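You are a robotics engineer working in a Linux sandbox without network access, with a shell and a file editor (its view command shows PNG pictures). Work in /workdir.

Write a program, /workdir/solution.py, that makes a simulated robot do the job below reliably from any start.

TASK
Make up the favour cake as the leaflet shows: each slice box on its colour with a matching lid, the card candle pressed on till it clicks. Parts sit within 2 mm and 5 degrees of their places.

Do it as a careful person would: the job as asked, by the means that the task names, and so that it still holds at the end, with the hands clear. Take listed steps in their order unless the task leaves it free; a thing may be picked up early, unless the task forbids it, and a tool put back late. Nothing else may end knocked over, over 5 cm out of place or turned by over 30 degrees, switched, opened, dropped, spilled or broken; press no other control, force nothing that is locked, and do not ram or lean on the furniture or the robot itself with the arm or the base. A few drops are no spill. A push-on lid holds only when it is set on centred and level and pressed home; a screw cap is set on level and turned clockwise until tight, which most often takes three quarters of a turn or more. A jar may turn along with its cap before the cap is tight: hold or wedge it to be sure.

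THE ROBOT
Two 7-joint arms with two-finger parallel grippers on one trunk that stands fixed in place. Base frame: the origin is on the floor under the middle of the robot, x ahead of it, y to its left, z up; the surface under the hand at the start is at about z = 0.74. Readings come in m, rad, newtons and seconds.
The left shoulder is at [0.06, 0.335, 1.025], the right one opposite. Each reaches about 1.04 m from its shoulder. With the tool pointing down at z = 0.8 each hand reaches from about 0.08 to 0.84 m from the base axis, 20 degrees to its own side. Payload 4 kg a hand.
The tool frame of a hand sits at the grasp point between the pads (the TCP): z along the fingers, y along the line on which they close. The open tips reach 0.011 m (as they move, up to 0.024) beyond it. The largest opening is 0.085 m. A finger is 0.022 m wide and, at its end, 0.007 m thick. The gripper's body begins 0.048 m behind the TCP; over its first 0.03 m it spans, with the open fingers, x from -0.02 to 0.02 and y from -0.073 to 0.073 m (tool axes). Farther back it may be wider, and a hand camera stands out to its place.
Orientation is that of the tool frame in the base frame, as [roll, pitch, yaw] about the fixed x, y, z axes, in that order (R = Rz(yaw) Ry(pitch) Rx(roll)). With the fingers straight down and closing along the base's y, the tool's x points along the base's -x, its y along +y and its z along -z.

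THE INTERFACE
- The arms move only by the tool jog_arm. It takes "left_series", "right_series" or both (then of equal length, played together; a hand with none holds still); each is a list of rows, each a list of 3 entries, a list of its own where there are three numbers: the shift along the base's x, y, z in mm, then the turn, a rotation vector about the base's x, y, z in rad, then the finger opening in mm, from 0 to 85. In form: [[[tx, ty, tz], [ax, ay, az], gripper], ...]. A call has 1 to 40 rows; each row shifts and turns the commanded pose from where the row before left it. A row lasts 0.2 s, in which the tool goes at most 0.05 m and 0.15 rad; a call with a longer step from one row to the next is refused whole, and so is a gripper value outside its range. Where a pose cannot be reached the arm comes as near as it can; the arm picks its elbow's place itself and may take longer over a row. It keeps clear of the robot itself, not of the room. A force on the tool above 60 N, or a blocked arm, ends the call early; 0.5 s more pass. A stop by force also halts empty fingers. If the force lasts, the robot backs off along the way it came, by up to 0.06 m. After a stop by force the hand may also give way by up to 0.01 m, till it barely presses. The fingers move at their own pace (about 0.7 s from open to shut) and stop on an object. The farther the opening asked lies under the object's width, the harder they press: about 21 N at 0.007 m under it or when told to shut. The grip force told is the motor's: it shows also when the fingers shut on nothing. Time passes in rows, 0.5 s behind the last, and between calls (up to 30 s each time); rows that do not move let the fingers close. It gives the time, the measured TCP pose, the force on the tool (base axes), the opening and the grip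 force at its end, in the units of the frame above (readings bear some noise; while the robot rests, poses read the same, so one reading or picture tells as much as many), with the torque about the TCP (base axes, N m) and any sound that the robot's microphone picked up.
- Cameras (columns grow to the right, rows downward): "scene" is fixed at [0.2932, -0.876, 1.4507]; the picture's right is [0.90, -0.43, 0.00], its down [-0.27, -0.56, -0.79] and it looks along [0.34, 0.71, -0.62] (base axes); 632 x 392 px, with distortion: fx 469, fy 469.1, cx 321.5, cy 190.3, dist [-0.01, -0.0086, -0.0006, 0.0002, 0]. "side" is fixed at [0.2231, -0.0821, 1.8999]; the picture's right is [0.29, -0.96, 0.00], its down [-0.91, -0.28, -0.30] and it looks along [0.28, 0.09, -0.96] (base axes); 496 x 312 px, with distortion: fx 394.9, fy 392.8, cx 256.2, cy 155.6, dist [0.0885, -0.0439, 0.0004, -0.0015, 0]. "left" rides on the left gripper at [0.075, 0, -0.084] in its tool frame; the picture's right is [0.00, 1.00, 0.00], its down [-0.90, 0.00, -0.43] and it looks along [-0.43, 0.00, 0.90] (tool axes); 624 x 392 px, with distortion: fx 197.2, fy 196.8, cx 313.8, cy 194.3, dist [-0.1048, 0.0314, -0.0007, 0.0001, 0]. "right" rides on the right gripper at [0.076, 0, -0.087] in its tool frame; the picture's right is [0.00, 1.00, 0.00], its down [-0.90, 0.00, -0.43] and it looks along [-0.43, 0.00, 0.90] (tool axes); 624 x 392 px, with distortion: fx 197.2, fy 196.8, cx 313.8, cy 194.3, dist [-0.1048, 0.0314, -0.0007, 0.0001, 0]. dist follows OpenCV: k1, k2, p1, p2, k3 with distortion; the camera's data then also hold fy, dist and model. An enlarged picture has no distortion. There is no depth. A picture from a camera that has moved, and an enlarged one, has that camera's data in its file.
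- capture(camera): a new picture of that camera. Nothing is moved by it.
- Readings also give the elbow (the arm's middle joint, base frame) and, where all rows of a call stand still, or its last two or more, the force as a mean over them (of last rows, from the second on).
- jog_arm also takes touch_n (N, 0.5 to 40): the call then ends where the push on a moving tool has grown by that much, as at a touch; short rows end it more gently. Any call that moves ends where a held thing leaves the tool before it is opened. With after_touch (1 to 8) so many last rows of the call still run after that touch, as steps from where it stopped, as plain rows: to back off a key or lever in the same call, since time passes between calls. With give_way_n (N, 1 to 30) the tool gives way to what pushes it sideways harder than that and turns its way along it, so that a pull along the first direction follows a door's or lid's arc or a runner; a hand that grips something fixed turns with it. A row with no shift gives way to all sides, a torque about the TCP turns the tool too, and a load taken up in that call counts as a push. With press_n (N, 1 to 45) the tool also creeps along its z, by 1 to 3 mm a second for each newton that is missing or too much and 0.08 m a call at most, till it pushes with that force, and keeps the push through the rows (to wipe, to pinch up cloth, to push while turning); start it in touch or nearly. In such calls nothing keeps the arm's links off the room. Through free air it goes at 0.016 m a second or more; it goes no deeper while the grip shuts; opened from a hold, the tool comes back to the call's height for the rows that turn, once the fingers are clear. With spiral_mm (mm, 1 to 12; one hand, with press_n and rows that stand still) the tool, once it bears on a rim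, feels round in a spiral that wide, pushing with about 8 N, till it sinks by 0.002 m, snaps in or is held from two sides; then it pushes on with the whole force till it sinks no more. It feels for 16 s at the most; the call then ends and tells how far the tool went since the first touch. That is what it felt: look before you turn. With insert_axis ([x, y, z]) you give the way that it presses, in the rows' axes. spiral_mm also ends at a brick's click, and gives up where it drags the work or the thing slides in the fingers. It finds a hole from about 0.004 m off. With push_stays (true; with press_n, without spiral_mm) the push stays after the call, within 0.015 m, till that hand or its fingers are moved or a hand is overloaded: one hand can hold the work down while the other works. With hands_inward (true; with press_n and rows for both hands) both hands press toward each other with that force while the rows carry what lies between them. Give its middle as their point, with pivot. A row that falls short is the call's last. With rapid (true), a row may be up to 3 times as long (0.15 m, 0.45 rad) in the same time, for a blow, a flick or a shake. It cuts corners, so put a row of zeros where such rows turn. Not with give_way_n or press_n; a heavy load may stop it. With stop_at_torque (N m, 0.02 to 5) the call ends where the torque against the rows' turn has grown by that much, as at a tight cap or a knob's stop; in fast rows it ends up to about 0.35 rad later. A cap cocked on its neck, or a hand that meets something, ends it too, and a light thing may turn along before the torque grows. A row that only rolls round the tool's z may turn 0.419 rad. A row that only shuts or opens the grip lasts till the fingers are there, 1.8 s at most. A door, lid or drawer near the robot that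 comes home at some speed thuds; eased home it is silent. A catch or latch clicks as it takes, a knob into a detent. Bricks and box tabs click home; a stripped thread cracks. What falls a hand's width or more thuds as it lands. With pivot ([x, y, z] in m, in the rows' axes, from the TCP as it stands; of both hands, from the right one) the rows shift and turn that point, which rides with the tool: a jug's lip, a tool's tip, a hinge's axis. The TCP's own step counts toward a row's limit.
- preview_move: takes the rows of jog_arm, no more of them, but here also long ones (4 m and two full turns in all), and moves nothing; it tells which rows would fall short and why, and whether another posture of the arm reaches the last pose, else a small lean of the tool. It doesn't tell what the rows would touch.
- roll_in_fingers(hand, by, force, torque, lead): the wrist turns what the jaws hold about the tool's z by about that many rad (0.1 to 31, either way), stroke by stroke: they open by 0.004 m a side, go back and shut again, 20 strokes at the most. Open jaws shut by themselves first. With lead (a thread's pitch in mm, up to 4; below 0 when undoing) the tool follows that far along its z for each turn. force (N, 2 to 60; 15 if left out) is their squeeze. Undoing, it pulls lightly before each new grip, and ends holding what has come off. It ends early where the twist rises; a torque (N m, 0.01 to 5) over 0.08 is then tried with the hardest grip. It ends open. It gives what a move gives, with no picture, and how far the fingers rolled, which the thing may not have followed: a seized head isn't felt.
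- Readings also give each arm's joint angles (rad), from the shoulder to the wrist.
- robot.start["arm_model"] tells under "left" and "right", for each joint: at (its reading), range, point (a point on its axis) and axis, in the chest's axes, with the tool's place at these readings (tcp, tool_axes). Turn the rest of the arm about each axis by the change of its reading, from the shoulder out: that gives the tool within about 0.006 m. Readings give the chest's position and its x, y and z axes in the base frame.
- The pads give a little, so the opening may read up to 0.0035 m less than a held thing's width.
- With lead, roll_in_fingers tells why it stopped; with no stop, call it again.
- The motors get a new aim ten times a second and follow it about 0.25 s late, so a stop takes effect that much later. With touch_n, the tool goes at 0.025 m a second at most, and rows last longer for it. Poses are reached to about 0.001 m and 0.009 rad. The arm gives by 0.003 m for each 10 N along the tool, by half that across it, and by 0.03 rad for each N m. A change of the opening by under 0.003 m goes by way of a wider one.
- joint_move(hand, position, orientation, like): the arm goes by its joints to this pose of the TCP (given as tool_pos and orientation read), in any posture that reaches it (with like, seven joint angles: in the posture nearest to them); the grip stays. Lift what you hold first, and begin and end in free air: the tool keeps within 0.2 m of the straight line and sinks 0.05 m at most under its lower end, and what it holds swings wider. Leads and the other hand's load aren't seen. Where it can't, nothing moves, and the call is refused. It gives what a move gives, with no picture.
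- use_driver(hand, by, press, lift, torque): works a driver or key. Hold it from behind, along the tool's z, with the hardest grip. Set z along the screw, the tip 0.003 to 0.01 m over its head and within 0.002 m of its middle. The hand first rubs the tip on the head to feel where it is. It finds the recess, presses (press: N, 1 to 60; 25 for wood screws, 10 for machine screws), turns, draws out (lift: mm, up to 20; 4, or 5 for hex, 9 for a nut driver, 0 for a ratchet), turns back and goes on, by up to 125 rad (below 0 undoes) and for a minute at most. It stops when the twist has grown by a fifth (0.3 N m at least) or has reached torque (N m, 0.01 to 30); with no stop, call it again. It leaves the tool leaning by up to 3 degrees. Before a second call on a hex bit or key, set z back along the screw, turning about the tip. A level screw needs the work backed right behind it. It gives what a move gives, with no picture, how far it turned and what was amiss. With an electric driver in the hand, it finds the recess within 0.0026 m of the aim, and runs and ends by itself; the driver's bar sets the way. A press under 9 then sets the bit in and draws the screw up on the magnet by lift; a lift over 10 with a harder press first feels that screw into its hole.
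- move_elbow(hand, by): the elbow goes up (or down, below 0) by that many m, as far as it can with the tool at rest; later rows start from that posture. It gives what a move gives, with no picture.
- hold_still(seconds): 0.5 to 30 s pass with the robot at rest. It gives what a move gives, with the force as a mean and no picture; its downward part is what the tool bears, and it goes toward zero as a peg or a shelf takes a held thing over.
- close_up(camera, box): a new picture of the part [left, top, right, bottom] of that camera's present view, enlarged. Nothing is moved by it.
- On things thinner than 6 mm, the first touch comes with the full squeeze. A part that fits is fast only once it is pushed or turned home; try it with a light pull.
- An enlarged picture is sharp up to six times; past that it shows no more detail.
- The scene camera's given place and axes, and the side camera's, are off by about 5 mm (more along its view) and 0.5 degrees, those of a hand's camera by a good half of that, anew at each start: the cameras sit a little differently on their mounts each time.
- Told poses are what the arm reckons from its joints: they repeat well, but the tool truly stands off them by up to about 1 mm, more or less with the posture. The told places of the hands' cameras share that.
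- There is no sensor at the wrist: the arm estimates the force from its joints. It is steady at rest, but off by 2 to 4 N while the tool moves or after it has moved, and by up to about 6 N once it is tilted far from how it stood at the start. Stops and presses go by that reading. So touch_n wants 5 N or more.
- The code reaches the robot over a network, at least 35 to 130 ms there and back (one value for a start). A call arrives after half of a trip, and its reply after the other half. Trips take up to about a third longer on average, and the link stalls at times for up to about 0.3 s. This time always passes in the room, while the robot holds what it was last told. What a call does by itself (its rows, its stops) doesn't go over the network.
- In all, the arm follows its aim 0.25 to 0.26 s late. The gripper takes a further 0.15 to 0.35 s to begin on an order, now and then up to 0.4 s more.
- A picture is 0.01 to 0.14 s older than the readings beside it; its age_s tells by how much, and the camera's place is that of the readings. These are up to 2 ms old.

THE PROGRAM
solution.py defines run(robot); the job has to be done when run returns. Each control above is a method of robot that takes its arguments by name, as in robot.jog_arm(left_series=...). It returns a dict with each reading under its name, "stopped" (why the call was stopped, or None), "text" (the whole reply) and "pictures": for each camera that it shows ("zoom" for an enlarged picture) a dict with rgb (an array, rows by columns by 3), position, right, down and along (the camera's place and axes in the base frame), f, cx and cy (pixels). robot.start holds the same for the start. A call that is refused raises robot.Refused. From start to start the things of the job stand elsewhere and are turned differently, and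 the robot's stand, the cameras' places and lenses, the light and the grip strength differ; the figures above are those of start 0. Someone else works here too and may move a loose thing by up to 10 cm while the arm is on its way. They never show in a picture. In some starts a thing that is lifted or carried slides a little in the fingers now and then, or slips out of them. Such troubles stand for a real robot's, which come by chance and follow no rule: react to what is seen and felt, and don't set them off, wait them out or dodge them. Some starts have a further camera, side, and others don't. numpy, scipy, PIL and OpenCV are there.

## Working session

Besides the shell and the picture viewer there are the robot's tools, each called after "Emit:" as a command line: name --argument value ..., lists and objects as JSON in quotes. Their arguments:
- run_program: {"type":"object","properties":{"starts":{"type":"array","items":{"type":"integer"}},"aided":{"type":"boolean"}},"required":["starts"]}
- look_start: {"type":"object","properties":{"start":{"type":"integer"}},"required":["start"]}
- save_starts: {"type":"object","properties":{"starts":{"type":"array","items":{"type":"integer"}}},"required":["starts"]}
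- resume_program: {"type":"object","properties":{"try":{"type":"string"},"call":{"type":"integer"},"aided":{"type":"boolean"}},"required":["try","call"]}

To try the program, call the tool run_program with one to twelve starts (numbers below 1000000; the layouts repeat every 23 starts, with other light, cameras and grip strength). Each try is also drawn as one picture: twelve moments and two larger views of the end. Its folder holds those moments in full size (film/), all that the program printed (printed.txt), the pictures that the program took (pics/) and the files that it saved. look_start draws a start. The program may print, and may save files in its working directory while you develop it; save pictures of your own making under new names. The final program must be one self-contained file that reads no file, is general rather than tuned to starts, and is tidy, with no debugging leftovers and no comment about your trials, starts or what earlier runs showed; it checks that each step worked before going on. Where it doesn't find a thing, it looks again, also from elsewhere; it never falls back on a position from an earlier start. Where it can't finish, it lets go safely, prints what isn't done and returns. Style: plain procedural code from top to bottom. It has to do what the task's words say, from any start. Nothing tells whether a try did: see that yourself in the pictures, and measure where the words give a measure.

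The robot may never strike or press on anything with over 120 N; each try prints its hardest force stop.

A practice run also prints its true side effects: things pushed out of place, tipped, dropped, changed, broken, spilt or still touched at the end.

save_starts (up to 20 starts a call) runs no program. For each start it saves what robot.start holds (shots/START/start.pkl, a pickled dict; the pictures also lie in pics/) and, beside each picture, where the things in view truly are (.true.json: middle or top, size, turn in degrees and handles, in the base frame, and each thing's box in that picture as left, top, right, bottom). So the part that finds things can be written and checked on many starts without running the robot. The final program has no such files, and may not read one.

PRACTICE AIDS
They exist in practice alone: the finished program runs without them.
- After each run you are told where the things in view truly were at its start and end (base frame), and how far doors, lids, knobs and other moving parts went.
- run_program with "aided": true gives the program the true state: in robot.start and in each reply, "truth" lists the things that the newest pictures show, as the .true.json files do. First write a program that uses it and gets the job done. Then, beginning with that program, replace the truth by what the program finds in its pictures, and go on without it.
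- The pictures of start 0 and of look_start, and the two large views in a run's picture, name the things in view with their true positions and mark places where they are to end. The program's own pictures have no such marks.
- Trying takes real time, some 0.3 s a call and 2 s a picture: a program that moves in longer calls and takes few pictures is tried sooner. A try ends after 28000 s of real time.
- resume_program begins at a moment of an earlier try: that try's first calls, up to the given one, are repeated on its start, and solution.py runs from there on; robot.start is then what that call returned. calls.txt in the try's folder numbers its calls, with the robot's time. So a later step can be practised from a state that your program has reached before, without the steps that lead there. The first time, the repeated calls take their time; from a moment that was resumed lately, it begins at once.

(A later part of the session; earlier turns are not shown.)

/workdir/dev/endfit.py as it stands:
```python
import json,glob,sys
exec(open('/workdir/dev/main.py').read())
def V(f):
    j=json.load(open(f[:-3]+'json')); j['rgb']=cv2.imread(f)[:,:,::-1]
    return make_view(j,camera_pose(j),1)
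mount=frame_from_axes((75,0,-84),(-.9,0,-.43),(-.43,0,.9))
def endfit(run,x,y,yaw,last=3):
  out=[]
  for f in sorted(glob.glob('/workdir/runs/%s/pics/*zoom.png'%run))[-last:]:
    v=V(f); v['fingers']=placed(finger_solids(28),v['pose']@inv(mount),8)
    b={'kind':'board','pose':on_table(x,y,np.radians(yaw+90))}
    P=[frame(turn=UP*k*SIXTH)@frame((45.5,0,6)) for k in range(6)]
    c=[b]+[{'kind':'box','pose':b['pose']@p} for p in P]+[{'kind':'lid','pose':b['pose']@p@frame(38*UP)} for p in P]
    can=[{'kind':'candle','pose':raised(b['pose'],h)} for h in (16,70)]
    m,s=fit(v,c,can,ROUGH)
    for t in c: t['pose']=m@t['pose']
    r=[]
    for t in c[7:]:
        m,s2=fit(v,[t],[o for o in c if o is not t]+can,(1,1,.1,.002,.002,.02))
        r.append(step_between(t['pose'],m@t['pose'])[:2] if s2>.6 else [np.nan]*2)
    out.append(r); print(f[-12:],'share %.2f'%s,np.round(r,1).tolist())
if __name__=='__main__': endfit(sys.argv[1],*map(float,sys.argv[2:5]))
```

Emit:
run_program --starts '[3025,3026,3027,3028,3029,3030,3031,3032,3033,3034,3035,3036]' --aided false

```text
start 3025: the program ran to its end; ended at 516 s after 283 calls; force stops 0; side effects: none; picture: runs/031_start3025/film.png
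truly, at the start (base frame, m): cake board middle [0.665, 0.03, 0.754], turned -90.0 degrees; pink slice box middle [0.497, -0.036, 0.762], turned -166.0 degrees; pink slice lid middle [0.76, -0.369, 0.754], turned 149.0 degrees; yellow slice box middle [0.761, 0.205, 0.762], turned 67.0 degrees; yellow slice lid middle [0.482, -0.195, 0.754], turned -88.0 degrees; teal slice box middle [0.625, 0.421, 0.762], turned -3.0 degrees; teal slice lid middle [0.642, -0.131, 0.754], turned 102.0 degrees; pink slice box middle [0.509, 0.207, 0.762], turned -140.0 degrees; pink slice lid middle [0.506, -0.33, 0.754], turned -86.0 degrees; yellow slice box middle [0.493, 0.379, 0.762], turned 115.0 degrees; yellow slice lid middle [0.778, -0.199, 0.754], turned -43.0 degrees; teal slice box middle [0.762, 0.344, 0.762], turned -27.0 degrees; teal slice lid middle [0.635, -0.242, 0.754], turned 119.0 degrees; card candle middle [0.825, 0.022, 0.8], turned -83.0 degrees
truly, at the end (base frame, m): cake board middle [0.665, 0.03, 0.754], turned -90.0 degrees; pink slice box middle [0.71, 0.03, 0.768], turned -89.0 degrees; pink slice lid middle [0.71, 0.031, 0.798], turned -89.0 degrees; yellow slice box middle [0.688, 0.07, 0.768], turned -30.0 degrees; yellow slice lid middle [0.689, 0.07, 0.798], turned -30.0 degrees; teal slice box middle [0.688, -0.008, 0.768], turned -150.0 degrees; teal slice lid middle [0.643, 0.07, 0.798], turned 30.0 degrees; pink slice box middle [0.62, 0.031, 0.768], turned 90.0 degrees; pink slice lid middle [0.621, 0.031, 0.798], turned 90.0 degrees; yellow slice box middle [0.643, -0.009, 0.768], turned 151.0 degrees; yellow slice lid middle [0.643, -0.009, 0.798], turned 151.0 degrees; teal slice box middle [0.643, 0.069, 0.768], turned 30.0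 degrees; teal slice lid middle [0.689, -0.009, 0.798], turned -150.0 degrees; card candle middle [0.665, 0.03, 0.809], turned -38.0 degrees; brass button middle [0.553, 0.74, 0.746], turned -90.0 degrees; long divider middle [0.617, 0.765, 0.766], turned -90.0 degrees
setback: the pink box is no longer where it was
the cake is made up

start 3026: the program ran to its end; ended at 544 s after 285 calls; force stops 0; side effects: none; picture: runs/031_start3026/film.png
truly, at the start (base frame, m): cake board middle [0.482, 0.017, 0.754], turned 95.0 degrees; pink slice box middle [0.527, 0.224, 0.762], turned 176.0 degrees; pink slice lid middle [0.728, -0.228, 0.754], turned -75.0 degrees; yellow slice box middle [0.862, 0.377, 0.762], turned 85.0 degrees; yellow slice lid middle [0.702, -0.358, 0.754], turned 101.0 degrees; teal slice box middle [0.389, 0.242, 0.762], turned 82.0 degrees; teal slice lid middle [0.609, -0.152, 0.754], turned -11.0 degrees; pink slice box middle [0.724, 0.186, 0.762], turned 123.0 degrees; pink slice lid middle [0.468, -0.161, 0.754], turned -39.0 degrees; yellow slice box middle [0.51, 0.368, 0.762], turned -51.0 degrees; yellow slice lid middle [0.737, -0.042, 0.754], turned 102.0 degrees; teal slice box middle [0.738, 0.383, 0.762], turned -44.0 degrees; teal slice lid middle [0.522, -0.346, 0.754], turned -6.0 degrees; card candle middle [0.734, 0.054, 0.8], turned -87.0 degrees; peg block middle [0.734, 0.054, 0.75], turned -87.0 degrees
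truly, at the end (base frame, m): cake board middle [0.481, 0.016, 0.754], turned 95.0 degrees; pink slice box middle [0.527, 0.019, 0.768], turned -85.0 degrees; pink slice lid middle [0.438, 0.012, 0.798], turned 95.0 degrees; yellow slice box middle [0.462, -0.025, 0.768], turned 155.0 degrees; yellow slice lid middle [0.5, 0.056, 0.798], turned -26.0 degrees; teal slice box middle [0.456, 0.053, 0.768], turned 34.0 degrees; teal slice lid middle [0.507, -0.022, 0.798], turned -145.0 degrees; pink slice box middle [0.437, 0.012, 0.768], turned 95.0 degrees; pink slice lid middle [0.526, 0.019, 0.798], turned -85.0 degrees; yellow slice box middle [0.5, 0.056, 0.768], turned -26.0 degrees; yellow slice lid middle [0.462, -0.024, 0.798], turned 155.0 degrees; teal slice box middle [0.508, -0.021, 0.768], turned -145.0 degrees; teal slice lid middle [0.457, 0.053, 0.798], turned 34.0 degrees; card candle middle [0.481, 0.016, 0.809], turned -83.0 degrees; short divider middle [0.639, 0.765, 0.766], turned -90.0 degrees; divider holder middle [0.64, 0.765, 0.749], turned -90.0 degrees
the cake is made up

start 3027: the program ran to its end; ended at 492 s after 284 calls; force stops 0; side effects: none; picture: runs/031_start3027/film.png
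truly, at the start (base frame, m): cake board middle [0.615, -0.07, 0.754], turned -90.0 degrees; pink slice box middle [0.493, 0.145, 0.762], turned -146.0 degrees; pink slice lid middle [0.668, -0.411, 0.754], turned -2.0 degrees; yellow slice box middle [0.729, 0.256, 0.762], turned 149.0 degrees; yellow slice lid middle [0.495, -0.268, 0.754], turned -122.0 degrees; teal slice box middle [0.693, 0.102, 0.762], turned -145.0 degrees; teal slice lid middle [0.63, -0.284, 0.754], turned 87.0 degrees; pink slice box middle [0.447, 0.019, 0.762], turned 86.0 degrees; pink slice lid middle [0.447, -0.455, 0.754], turned -93.0 degrees; yellow slice box middle [0.503, 0.347, 0.762], turned 106.0 degrees; yellow slice lid middle [0.72, -0.26, 0.754], turned -95.0 degrees; teal slice box middle [0.628, 0.346, 0.762], turned 99.0 degrees; teal slice lid middle [0.796, -0.392, 0.754], turned 67.0 degrees; card candle middle [0.753, -0.045, 0.8], turned -87.0 degrees; peg block middle [0.753, -0.045, 0.75], turned -87.0 degrees
truly, at the end (base frame, m): cake board middle [0.615, -0.07, 0.754], turned -90.0 degrees; pink slice box middle [0.66, -0.07, 0.768], turned -90.0 degrees; pink slice lid middle [0.57, -0.07, 0.798], turned 90.0 degrees; yellow slice box middle [0.592, -0.109, 0.768], turned 150.0 degrees; yellow slice lid middle [0.592, -0.109, 0.798], turned 150.0 degrees; teal slice box middle [0.637, -0.109, 0.768], turned -150.0 degrees; teal slice lid middle [0.637, -0.109, 0.798], turned -150.0 degrees; pink slice box middle [0.57, -0.07, 0.768], turned 90.0 degrees; pink slice lid middle [0.661, -0.07, 0.798], turned -90.0 degrees; yellow slice box middle [0.637, -0.031, 0.768], turned -30.0 degrees; yellow slice lid middle [0.637, -0.031, 0.798], turned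 -30.0 degrees; teal slice box middle [0.592, -0.031, 0.768], turned 30.0 degrees; teal slice lid middle [0.591, -0.031, 0.798], turned 30.0 degrees; card candle middle [0.615, -0.07, 0.809], turned -88.0 degrees; brass button middle [0.503, 0.64, 0.746], turned -90.0 degrees; long divider middle [0.567, 0.665, 0.766], turned -90.0 degrees
the cake is made up

start 3028: the program ran to its end; ended at 586 s after 318 calls; force stops 0; side effects: none; picture: runs/031_start3028/film.png
truly, at the start (base frame, m): cake board middle [0.649, -0.074, 0.754], turned -91.0 degrees; pink slice box middle [0.44, -0.008, 0.762], turned -94.0 degrees; pink slice lid middle [0.76, -0.397, 0.754], turned -88.0 degrees; yellow slice box middle [0.694, 0.216, 0.762], turned -24.0 degrees; yellow slice lid middle [0.522, -0.295, 0.754], turned -12.0 degrees; teal slice box middle [0.93, 0.294, 0.762], turned 167.0 degrees; teal slice lid middle [0.928, -0.322, 0.754], turned 167.0 degrees; pink slice box middle [0.784, 0.33, 0.762], turned 90.0 degrees; pink slice lid middle [0.627, -0.523, 0.754], turned -150.0 degrees; yellow slice box middle [0.53, 0.117, 0.762], turned -17.0 degrees; yellow slice lid middle [0.654, -0.267, 0.754], turned 128.0 degrees; teal slice box middle [0.464, 0.299, 0.762], turned 28.0 degrees; teal slice lid middle [0.621, -0.398, 0.754], turned 85.0 degrees; card candle middle [0.809, -0.01, 0.8], turned -112.0 degrees
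truly, at the end (base frame, m): cake board middle [0.65, -0.074, 0.754], turned -91.0 degrees; pink slice box middle [0.695, -0.075, 0.768], turned -91.0 degrees; pink slice lid middle [0.604, -0.074, 0.798], turned 89.0 degrees; yellow slice box middle [0.626, -0.112, 0.768], turned 149.0 degrees; yellow slice lid middle [0.626, -0.112, 0.798], turned 149.0 degrees; teal slice box middle [0.628, -0.035, 0.768], turned 29.0 degrees; teal slice lid middle [0.629, -0.035, 0.798], turned 29.0 degrees; pink slice box middle [0.605, -0.074, 0.768], turned 89.0 degrees; pink slice lid middle [0.694, -0.074, 0.798], turned -91.0 degrees; yellow slice box middle [0.673, -0.035, 0.768], turned -31.0 degrees; yellow slice lid middle [0.673, -0.036, 0.798], turned -31.0 degrees; teal slice box middle [0.671, -0.114, 0.768], turned -151.0 degrees; teal slice lid middle [0.67, -0.114, 0.798], turned -151.0 degrees; card candle middle [0.65, -0.074, 0.809], turned -68.0 degrees; divider holder middle [0.69, 0.665, 0.749], turned -90.0 degrees
the cake is made up

start 3029: the program ran to its end; ended at 654 s after 325 calls; force stops 0; side effects: none; picture: runs/031_start3029/film.png
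truly, at the start (base frame, m): cake board middle [0.665, 0.03, 0.754], turned -90.0 degrees; pink slice box middle [0.458, 0.123, 0.762], turned 14.0 degrees; pink slice lid middle [0.768, -0.281, 0.754], turned -104.0 degrees; yellow slice box middle [0.708, 0.281, 0.762], turned -80.0 degrees; yellow slice lid middle [0.469, 0.026, 0.754], turned 90.0 degrees; teal slice box middle [0.885, 0.379, 0.762], turned -148.0 degrees; teal slice lid middle [0.676, -0.298, 0.754], turned 85.0 degrees; pink slice box middle [0.752, 0.412, 0.762], turned -54.0 degrees; pink slice lid middle [0.726, -0.164, 0.754], turned -58.0 degrees; yellow slice box middle [0.607, 0.375, 0.762], turned 56.0 degrees; yellow slice lid middle [0.927, -0.284, 0.754], turned 92.0 degrees; teal slice box middle [0.42, 0.34, 0.762], turned -69.0 degrees; teal slice lid middle [0.579, -0.184, 0.754], turned -92.0 degrees; card candle middle [0.672, 0.182, 0.8], turned -84.0 degrees; peg block middle [0.672, 0.182, 0.75], turned -84.0 degrees
truly, at the end (base frame, m): cake board middle [0.665, 0.03, 0.754], turned -90.0 degrees; pink slice box middle [0.62, 0.03, 0.768], turned 90.0 degrees; pink slice lid middle [0.71, 0.029, 0.798], turned -90.0 degrees; yellow slice box middle [0.687, 0.069, 0.768], turned -30.0 degrees; yellow slice lid middle [0.687, 0.068, 0.798], turned -30.0 degrees; teal slice box middle [0.642, 0.068, 0.768], turned 30.0 degrees; teal slice lid middle [0.686, -0.009, 0.798], turned -150.0 degrees; pink slice box middle [0.71, 0.029, 0.768], turned -90.0 degrees; pink slice lid middle [0.62, 0.03, 0.798], turned 90.0 degrees; yellow slice box middle [0.642, -0.009, 0.768], turned 150.0 degrees; yellow slice lid middle [0.642, -0.009, 0.798], turned 150.0 degrees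; teal slice box middle [0.687, -0.009, 0.768], turned -150.0 degrees; teal slice lid middle [0.642, 0.068, 0.798], turned 29.0 degrees; card candle middle [0.665, 0.03, 0.809], turned -84.0 degrees; brass button middle [0.553, 0.74, 0.746], turned -90.0 degrees; long divider middle [0.617, 0.765, 0.766], turned -90.0 degrees
setback: the yellow box slipped out of the fingers
setback: the pink box slipped out of the fingers
setback: the teal lid slipped out of the fingers
the cake is made up

start 3030: the program ran to its end; ended at 541 s after 289 calls; force stops 0; side effects: none; picture: runs/031_start3030/film.png
truly, at the start (base frame, m): cake board middle [0.635, -0.035, 0.754], turned -77.0 degrees; pink slice box middle [0.579, 0.224, 0.762], turned -103.0 degrees; pink slice lid middle [0.947, -0.325, 0.754], turned 176.0 degrees; yellow slice box middle [0.753, 0.411, 0.762], turned 149.0 degrees; yellow slice lid middle [0.754, -0.347, 0.754], turned -76.0 degrees; teal slice box middle [0.749, 0.302, 0.762], turned 145.0 degrees; teal slice lid middle [0.623, -0.225, 0.754], turned 20.0 degrees; pink slice box middle [0.736, 0.168, 0.762], turned -28.0 degrees; pink slice lid middle [0.481, -0.257, 0.754], turned -128.0 degrees; yellow slice box middle [0.633, 0.4, 0.762], turned -69.0 degrees; yellow slice lid middle [0.839, -0.2, 0.754], turned -109.0 degrees; teal slice box middle [0.951, 0.345, 0.762], turned 141.0 degrees; teal slice lid middle [0.643, -0.45, 0.754], turned 17.0 degrees; card candle middle [0.833, 0.043, 0.8], turned -57.0 degrees
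truly, at the end (base frame, m): cake board middle [0.635, -0.036, 0.754], turned -77.0 degrees; pink slice box middle [0.679, -0.026, 0.768], turned -77.0 degrees; pink slice lid middle [0.591, -0.046, 0.798], turned 103.0 degrees; yellow slice box middle [0.623, -0.079, 0.768], turned 163.0 degrees; yellow slice lid middle [0.649, 0.007, 0.798], turned -17.0 degrees; teal slice box middle [0.666, -0.069, 0.768], turned -137.0 degrees; teal slice lid middle [0.666, -0.069, 0.798], turned -137.0 degrees; pink slice box middle [0.591, -0.046, 0.768], turned 103.0 degrees; pink slice lid middle [0.679, -0.026, 0.798], turned -77.0 degrees; yellow slice box middle [0.649, 0.007, 0.768], turned -17.0 degrees; yellow slice lid middle [0.622, -0.08, 0.798], turned 163.0 degrees; teal slice box middle [0.605, -0.003, 0.768], turned 43.0 degrees; teal slice lid middle [0.605, -0.003, 0.798], turned 43.0 degrees; card candle middle [0.635, -0.036, 0.809], turned -45.0 degrees; brass button middle [0.603, 0.69, 0.746], turned -90.0 degrees; long divider middle [0.667, 0.715, 0.766], turned -90.0 degrees
the cake is made up

start 3031: the program ran to its end; ended at 555 s after 304 calls; force stops 0; side effects: none; picture: runs/031_start3031/film.png
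truly, at the start (base frame, m): cake board middle [0.615, 0.08, 0.754], turned -90.0 degrees; pink slice box middle [0.739, 0.511, 0.762], turned -175.0 degrees; pink slice lid middle [0.872, -0.225, 0.754], turned 128.0 degrees; yellow slice box middle [0.678, 0.241, 0.762], turned -82.0 degrees; yellow slice lid middle [0.411, 0.042, 0.754], turned -153.0 degrees; teal slice box middle [0.646, 0.414, 0.762], turned -88.0 degrees; teal slice lid middle [0.427, -0.125, 0.754], turned 20.0 degrees; pink slice box middle [0.363, 0.183, 0.762], turned 31.0 degrees; pink slice lid middle [0.382, -0.255, 0.754], turned 77.0 degrees; yellow slice box middle [0.454, 0.426, 0.762], turned 80.0 degrees; yellow slice lid middle [0.576, -0.097, 0.754], turned -39.0 degrees; teal slice box middle [0.74, 0.359, 0.762], turned -168.0 degrees; teal slice lid middle [0.753, -0.18, 0.754], turned 15.0 degrees; card candle middle [0.759, 0.067, 0.8], turned -73.0 degrees; peg block middle [0.759, 0.067, 0.75], turned -73.0 degrees
truly, at the end (base frame, m): cake board middle [0.615, 0.08, 0.754], turned -90.0 degrees; pink slice box middle [0.57, 0.08, 0.768], turned 90.0 degrees; pink slice lid middle [0.57, 0.08, 0.798], turned 90.0 degrees; yellow slice box middle [0.638, 0.119, 0.768], turned -30.0 degrees; yellow slice lid middle [0.592, 0.041, 0.798], turned 150.0 degrees; teal slice box middle [0.593, 0.119, 0.768], turned 30.0 degrees; teal slice lid middle [0.637, 0.04, 0.798], turned -151.0 degrees; pink slice box middle [0.66, 0.08, 0.768], turned -90.0 degrees; pink slice lid middle [0.66, 0.081, 0.798], turned -90.0 degrees; yellow slice box middle [0.593, 0.041, 0.768], turned 150.0 degrees; yellow slice lid middle [0.638, 0.119, 0.798], turned -30.0 degrees; teal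 slice box middle [0.638, 0.041, 0.768], turned -151.0 degrees; teal slice lid middle [0.593, 0.119, 0.798], turned 30.0 degrees; card candle middle [0.615, 0.08, 0.809], turned -72.0 degrees; long divider middle [0.567, 0.815, 0.766], turned -90.0 degrees; long divider middle [0.603, 0.815, 0.766], turned -90.0 degrees
setback: the teal box slipped out of the fingers
the cake is made up

start 3032: the program ran to its end; ended at 508 s after 278 calls; force stops 0; side effects: none; picture: runs/031_start3032/film.png
truly, at the start (base frame, m): cake board middle [0.603, -0.063, 0.754], turned 97.0 degrees; pink slice box middle [0.454, 0.155, 0.762], turned -82.0 degrees; pink slice lid middle [0.659, -0.367, 0.754], turned 15.0 degrees; yellow slice box middle [0.785, 0.083, 0.762], turned 99.0 degrees; yellow slice lid middle [0.778, -0.221, 0.754], turned 114.0 degrees; teal slice box middle [0.693, 0.255, 0.762], turned 109.0 degrees; teal slice lid middle [0.65, -0.278, 0.754], turned -1.0 degrees; pink slice box middle [0.676, 0.126, 0.762], turned 92.0 degrees; pink slice lid middle [0.522, -0.317, 0.754], turned -44.0 degrees; yellow slice box middle [0.587, 0.251, 0.762], turned 143.0 degrees; yellow slice lid middle [0.772, -0.351, 0.754], turned -36.0 degrees; teal slice box middle [0.837, 0.265, 0.762], turned 160.0 degrees; teal slice lid middle [0.698, -0.509, 0.754], turned 116.0 degrees; card candle middle [0.823, -0.077, 0.8], turned -73.0 degrees
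truly, at the end (base frame, m): cake board middle [0.602, -0.061, 0.754], turned 96.0 degrees; pink slice box middle [0.557, -0.066, 0.768], turned 96.0 degrees; pink slice lid middle [0.558, -0.065, 0.798], turned 96.0 degrees; yellow slice box middle [0.584, -0.103, 0.768], turned 156.0 degrees; yellow slice lid middle [0.584, -0.103, 0.798], turned 157.0 degrees; teal slice box middle [0.629, -0.098, 0.768], turned -144.0 degrees; teal slice lid middle [0.628, -0.098, 0.798], turned -144.0 degrees; pink slice box middle [0.647, -0.057, 0.768], turned -84.0 degrees; pink slice lid middle [0.647, -0.056, 0.798], turned -84.0 degrees; yellow slice box middle [0.62, -0.02, 0.768], turned -25.0 degrees; yellow slice lid middle [0.62, -0.021, 0.798], turned -25.0 degrees; teal slice box middle [0.575, -0.025, 0.768], turned 36.0 degrees; teal slice lid middle [0.575, -0.024, 0.798], turned 36.0 degrees; card candle middle [0.602, -0.061, 0.809], turned -37.0 degrees; brass button middle [0.553, 0.64, 0.746], turned -90.0 degrees; long divider middle [0.617, 0.665, 0.766], turned -90.0 degrees
setback: the pink box is no longer where it was
the cake is made up

start 3033: the program ran to its end; ended at 542 s after 308 calls; force stops 0; side effects: none; picture: runs/031_start3033/film.png
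truly, at the start (base frame, m): cake board middle [0.487, -0.123, 0.754], turned -36.0 degrees; pink slice box middle [0.509, 0.118, 0.762], turned 21.0 degrees; pink slice lid middle [0.739, -0.155, 0.754], turned -143.0 degrees; yellow slice box middle [0.73, 0.339, 0.762], turned -168.0 degrees; yellow slice lid middle [0.446, -0.337, 0.754], turned 12.0 degrees; teal slice box middle [0.712, 0.224, 0.762], turned 103.0 degrees; teal slice lid middle [0.557, -0.371, 0.754], turned -2.0 degrees; pink slice box middle [0.699, 0.118, 0.762], turned 83.0 degrees; pink slice lid middle [0.595, -0.546, 0.754], turned 58.0 degrees; yellow slice box middle [0.49, 0.286, 0.762], turned -15.0 degrees; yellow slice lid middle [0.84, -0.475, 0.754], turned -51.0 degrees; teal slice box middle [0.816, 0.209, 0.762], turned -31.0 degrees; teal slice lid middle [0.708, -0.327, 0.754], turned 37.0 degrees; card candle middle [0.757, 0.022, 0.8], turned -113.0 degrees; peg block middle [0.757, 0.022, 0.75], turned -113.0 degrees
truly, at the end (base frame, m): cake board middle [0.486, -0.123, 0.754], turned -35.0 degrees; pink slice box middle [0.461, -0.159, 0.768], turned 145.0 degrees; pink slice lid middle [0.513, -0.086, 0.798], turned -35.0 degrees; yellow slice box middle [0.505, -0.163, 0.768], turned -156.0 degrees; yellow slice lid middle [0.468, -0.082, 0.798], turned 25.0 degrees; teal slice box middle [0.531, -0.127, 0.768], turned -95.0 degrees; teal slice lid middle [0.441, -0.117, 0.798], turned 84.0 degrees; pink slice box middle [0.512, -0.086, 0.768], turned -35.0 degrees; pink slice lid middle [0.46, -0.159, 0.798], turned 145.0 degrees; yellow slice box middle [0.468, -0.082, 0.768], turned 25.0 degrees; yellow slice lid middle [0.505, -0.163, 0.798], turned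 -156.0 degrees; teal slice box middle [0.441, -0.118, 0.768], turned 84.0 degrees; teal slice lid middle [0.53, -0.127, 0.798], turned -96.0 degrees; card candle middle [0.486, -0.123, 0.809], turned -58.0 degrees; brass button middle [0.553, 0.59, 0.746], turned -90.0 degrees; long divider middle [0.617, 0.615, 0.766], turned -90.0 degrees
the cake is made up

start 3034: the program ran to its end; ended at 546 s after 289 calls; force stops 0; side effects: none; picture: runs/031_start3034/film.png
truly, at the start (base frame, m): cake board middle [0.615, 0.03, 0.754], turned -90.0 degrees; pink slice box middle [0.406, 0.122, 0.762], turned 76.0 degrees; pink slice lid middle [0.391, -0.246, 0.754], turned -171.0 degrees; yellow slice box middle [0.73, 0.268, 0.762], turned 12.0 degrees; yellow slice lid middle [0.718, -0.189, 0.754], turned -95.0 degrees; teal slice box middle [0.571, 0.4, 0.762], turned 26.0 degrees; teal slice lid middle [0.788, -0.305, 0.754], turned 41.0 degrees; pink slice box middle [0.549, 0.209, 0.762], turned -41.0 degrees; pink slice lid middle [0.573, -0.129, 0.754], turned 171.0 degrees; yellow slice box middle [0.32, 0.242, 0.762], turned -8.0 degrees; yellow slice lid middle [0.397, 0.01, 0.754], turned -129.0 degrees; teal slice box middle [0.817, 0.369, 0.762], turned 116.0 degrees; teal slice lid middle [0.52, -0.4, 0.754], turned 137.0 degrees; card candle middle [0.761, 0.116, 0.8], turned -96.0 degrees; peg block middle [0.761, 0.116, 0.75], turned -96.0 degrees
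truly, at the end (base frame, m): cake board middle [0.615, 0.03, 0.754], turned -90.0 degrees; pink slice box middle [0.57, 0.03, 0.768], turned 90.0 degrees; pink slice lid middle [0.57, 0.029, 0.798], turned 90.0 degrees; yellow slice box middle [0.637, 0.069, 0.768], turned -30.0 degrees; yellow slice lid middle [0.637, 0.07, 0.798], turned -30.0 degrees; teal slice box middle [0.638, -0.008, 0.768], turned -150.0 degrees; teal slice lid middle [0.592, 0.069, 0.798], turned 30.0 degrees; pink slice box middle [0.66, 0.03, 0.768], turned -90.0 degrees; pink slice lid middle [0.659, 0.03, 0.798], turned -90.0 degrees; yellow slice box middle [0.592, -0.008, 0.768], turned 150.0 degrees; yellow slice lid middle [0.592, -0.008, 0.798], turned 151.0 degrees; teal slice box middle [0.592, 0.069, 0.768], turned 30.0 degrees; teal slice lid middle [0.637, -0.009, 0.798], turned -150.0 degrees; card candle middle [0.615, 0.03, 0.809], turned -96.0 degrees; brass button middle [0.503, 0.74, 0.746], turned -90.0 degrees; long divider middle [0.567, 0.765, 0.766], turned -90.0 degrees
the cake is made up

start 3035: the program ran to its end; ended at 491 s after 279 calls; force stops 0; side effects: none; picture: runs/031_start3035/film.png
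truly, at the start (base frame, m): cake board middle [0.684, -0.071, 0.754], turned -89.0 degrees; pink slice box middle [0.479, 0.045, 0.762], turned -91.0 degrees; pink slice lid middle [0.679, -0.48, 0.754], turned 177.0 degrees; yellow slice box middle [0.558, 0.316, 0.762], turned 105.0 degrees; yellow slice lid middle [0.584, -0.33, 0.754], turned -87.0 degrees; teal slice box middle [0.734, 0.344, 0.762], turned -15.0 degrees; teal slice lid middle [0.68, -0.259, 0.754], turned -4.0 degrees; pink slice box middle [0.72, 0.116, 0.762], turned -82.0 degrees; pink slice lid middle [0.733, -0.373, 0.754], turned -61.0 degrees; yellow slice box middle [0.584, 0.092, 0.762], turned -95.0 degrees; yellow slice lid middle [0.844, -0.264, 0.754], turned 72.0 degrees; teal slice box middle [0.897, 0.223, 0.762], turned -43.0 degrees; teal slice lid middle [0.568, -0.477, 0.754], turned -100.0 degrees; card candle middle [0.847, -0.072, 0.8], turned -85.0 degrees; peg block middle [0.847, -0.072, 0.75], turned -85.0 degrees
truly, at the end (base frame, m): cake board middle [0.684, -0.071, 0.754], turned -89.0 degrees; pink slice box middle [0.73, -0.07, 0.768], turned -90.0 degrees; pink slice lid middle [0.639, -0.071, 0.798], turned 90.0 degrees; yellow slice box middle [0.662, -0.109, 0.768], turned 151.0 degrees; yellow slice lid middle [0.706, -0.031, 0.798], turned -30.0 degrees; teal slice box middle [0.707, -0.11, 0.768], turned -150.0 degrees; teal slice lid middle [0.662, -0.032, 0.798], turned 30.0 degrees; pink slice box middle [0.639, -0.071, 0.768], turned 90.0 degrees; pink slice lid middle [0.73, -0.07, 0.798], turned -90.0 degrees; yellow slice box middle [0.706, -0.031, 0.768], turned -30.0 degrees; yellow slice lid middle [0.661, -0.109, 0.798], turned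 151.0 degrees; teal slice box middle [0.662, -0.032, 0.768], turned 30.0 degrees; teal slice lid middle [0.707, -0.11, 0.798], turned -150.0 degrees; card candle middle [0.684, -0.071, 0.809], turned -55.0 degrees; brass button middle [0.603, 0.64, 0.746], turned -90.0 degrees; long divider middle [0.667, 0.665, 0.766], turned -90.0 degrees
the cake is made up

start 3036: the program ran to its end; ended at 558 s after 299 calls; force stops 0; side effects: none; picture: runs/031_start3036/film.png
truly, at the start (base frame, m): cake board middle [0.615, -0.02, 0.754], turned -90.0 degrees; pink slice box middle [0.544, 0.192, 0.762], turned -35.0 degrees; pink slice lid middle [0.765, -0.107, 0.754], turned -96.0 degrees; yellow slice box middle [0.751, 0.163, 0.762], turned -110.0 degrees; yellow slice lid middle [0.668, -0.356, 0.754], turned 92.0 degrees; teal slice box middle [0.623, 0.343, 0.762], turned -102.0 degrees; teal slice lid middle [0.551, -0.256, 0.754], turned -83.0 degrees; pink slice box middle [0.42, 0.0, 0.762], turned -86.0 degrees; pink slice lid middle [0.355, -0.375, 0.754], turned 95.0 degrees; yellow slice box middle [0.4, 0.31, 0.762], turned -112.0 degrees; yellow slice lid middle [0.712, -0.253, 0.754], turned 30.0 degrees; teal slice box middle [0.75, 0.309, 0.762], turned -79.0 degrees; teal slice lid middle [0.82, -0.403, 0.754], turned 129.0 degrees; card candle middle [0.756, 0.072, 0.8], turned -73.0 degrees; peg block middle [0.756, 0.072, 0.75], turned -73.0 degrees
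truly, at the end (base frame, m): cake board middle [0.615, -0.02, 0.754], turned -90.0 degrees; pink slice box middle [0.57, -0.019, 0.768], turned 90.0 degrees; pink slice lid middle [0.661, -0.019, 0.798], turned -90.0 degrees; yellow slice box middle [0.593, -0.059, 0.768], turned 150.0 degrees; yellow slice lid middle [0.594, -0.058, 0.798], turned 150.0 degrees; teal slice box middle [0.638, -0.058, 0.768], turned -150.0 degrees; teal slice lid middle [0.638, -0.058, 0.798], turned -149.0 degrees; pink slice box middle [0.661, -0.02, 0.768], turned -90.0 degrees; pink slice lid middle [0.57, -0.019, 0.798], turned 89.0 degrees; yellow slice box middle [0.638, 0.02, 0.768], turned -30.0 degrees; yellow slice lid middle [0.639, 0.02, 0.798], turned -30.0 degrees; teal slice box middle [0.593, 0.02, 0.768], turned 30.0 degrees; teal slice lid middle [0.593, 0.019, 0.798], turned 30.0 degrees; card candle middle [0.615, -0.02, 0.809], turned -73.0 degrees; brass button middle [0.503, 0.69, 0.746], turned -90.0 degrees; long divider middle [0.567, 0.715, 0.766], turned -90.0 degrees
setback: the pink box is no longer where it was
setback: the teal lid slipped out of the fingers
the cake is made up
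```

```bash
cd /workdir && cmp solution.py dev/final_031.py && wc -l solution.py && python3 dev/endfit.py 031_start3028 650 -74 -91; python3 dev/endfit.py 031_start3029 665 30 -90; python3 dev/endfit.py 031_start3033 486 -123 -35; python3 dev/endfit.py 031_start3026 481 16 95
```

```text
1683 solution.py
352_zoom.png share 0.78 [[-0.0, 0.2], [0.0, -0.5], [0.2, 0.2], [nan, nan], [nan, nan], [nan, nan]]
355_zoom.png share 0.75 [[-0.0, 0.2], [-0.0, -0.6], [0.2, 0.1], [nan, nan], [nan, nan], [nan, nan]]
360_zoom.png share 0.76 [[-0.1, 0.5], [0.1, -0.2], [0.2, 0.1], [nan, nan], [nan, nan], [nan, nan]]
359_zoom.png share 0.80 [[0.5, -0.4], [nan, nan], [-0.2, -0.3], [-0.0, 0.2], [0.1, -0.1], [-0.5, 0.2]]
362_zoom.png share 0.82 [[0.9, -0.6], [nan, nan], [nan, nan], [-0.0, 0.2], [0.1, -0.2], [-0.3, 0.1]]
367_zoom.png share 0.77 [[0.7, -0.4], [nan, nan], [nan, nan], [-0.0, 0.2], [0.1, -0.1], [-0.5, 0.3]]
341_zoom.png share 0.78 [[0.4, 0.1], [-0.0, -0.1], [-0.1, 0.8], [nan, nan], [nan, nan], [-0.2, 0.5]]
345_zoom.png share 0.74 [[0.4, 0.1], [-0.0, -0.1], [-0.2, 0.9], [nan, nan], [nan, nan], [-0.2, 0.3]]
350_zoom.png share 0.78 [[0.5, 0.1], [0.0, -0.2], [-0.2, 0.6], [nan, nan], [nan, nan], [-0.2, 0.4]]
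317_zoom.png share 0.73 [[nan, nan], [-0.8, 1.6], [0.0, -0.1], [0.1, 0.0], [-0.5, 0.3], [nan, nan]]
320_zoom.png share 0.72 [[nan, nan], [-0.8, 1.6], [0.0, -0.1], [0.2, 0.1], [-0.7, 0.3], [nan, nan]]
325_zoom.png share 0.71 [[nan, nan], [-0.8, 1.7], [0.0, -0.1], [0.1, 0.1], [-0.5, 0.4], [nan, nan]]
```

View /workdir/runs/031_start3029/film.png

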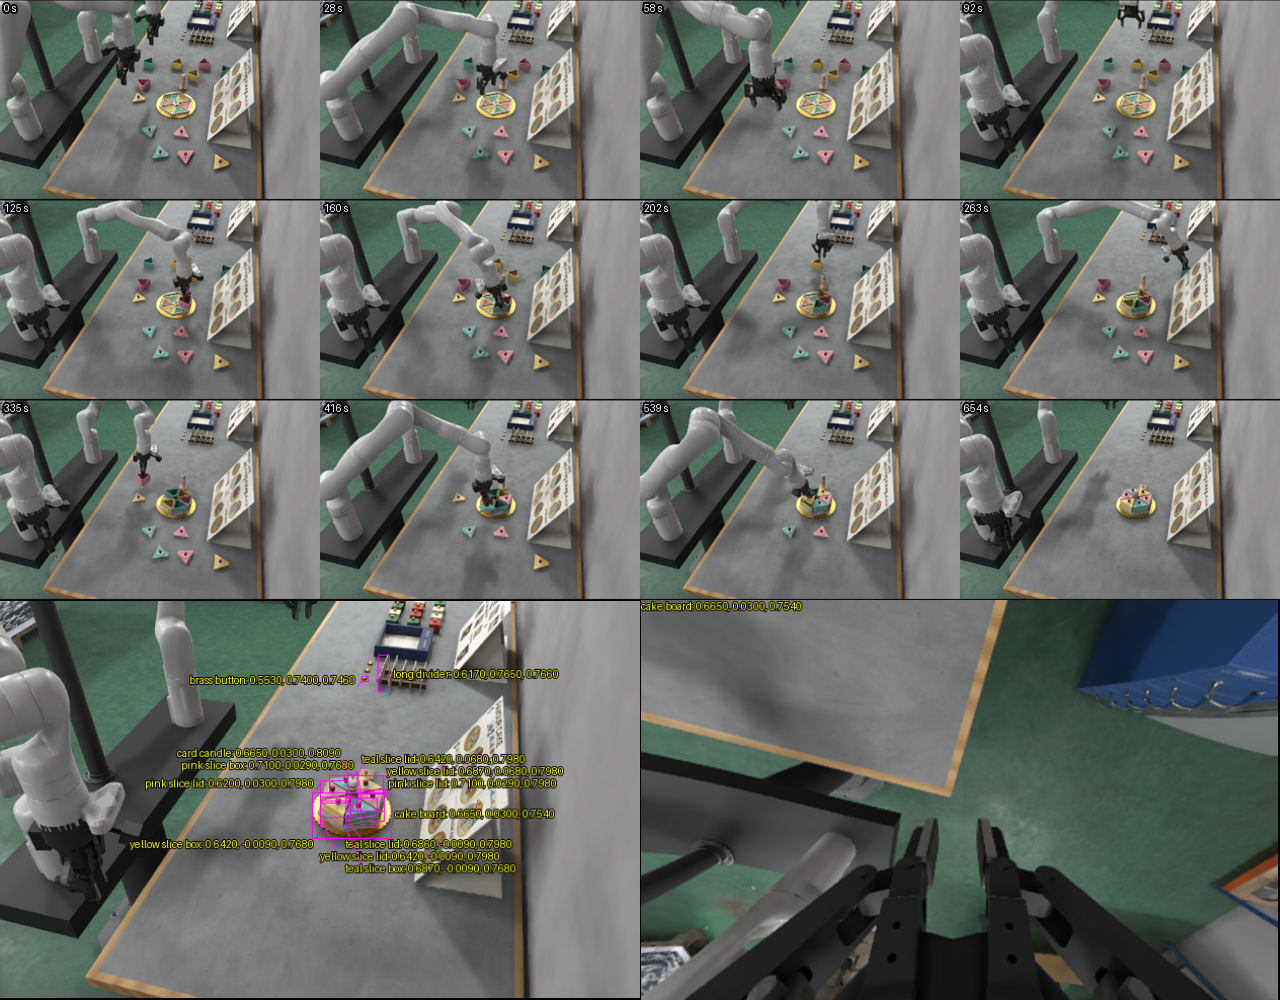

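```bash
cd /workdir && cat runs/031_start3026/printed.txt | tail -60; ls runs/031_start3026; cat dev/endfit.py
```

```text
the cake is made up
calls.txt
film
film.png
pics
printed.txt
solution.py
import json,glob,sys
exec(open('/workdir/dev/main.py').read())
def V(f):
    j=json.load(open(f[:-3]+'json')); j['rgb']=cv2.imread(f)[:,:,::-1]
    return make_view(j,camera_pose(j),1)
mount=frame_from_axes((75,0,-84),(-.9,0,-.43),(-.43,0,.9))
def endfit(run,x,y,yaw,last=3):
  out=[]
  for f in sorted(glob.glob('/workdir/runs/%s/pics/*zoom.png'%run))[-last:]:
    v=V(f); v['fingers']=placed(finger_solids(28),v['pose']@inv(mount),8)
    b={'kind':'board','pose':on_table(x,y,np.radians(yaw+90))}
    P=[frame(turn=UP*k*SIXTH)@frame((45.5,0,6)) for k in range(6)]
    c=[b]+[{'kind':'box','pose':b['pose']@p} for p in P]+[{'kind':'lid','pose':b['pose']@p@frame(38*UP)} for p in P]
    can=[{'kind':'candle','pose':raised(b['pose'],h)} for h in (16,70)]
    m,s=fit(v,c,can,ROUGH)
    for t in c: t['pose']=m@t['pose']
    r=[]
    for t in c[7:]:
        m,s2=fit(v,[t],[o for o in c if o is not t]+can,(1,1,.1,.002,.002,.02))
        r.append(step_between(t['pose'],m@t['pose'])[:2] if s2>.6 else [np.nan]*2)
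    out.append(r); print(f[-12:],'share %.2f'%s,np.round(r,1).tolist())
if __name__=='__main__': endfit(sys.argv[1],*map(float,sys.argv[2:5]))
```

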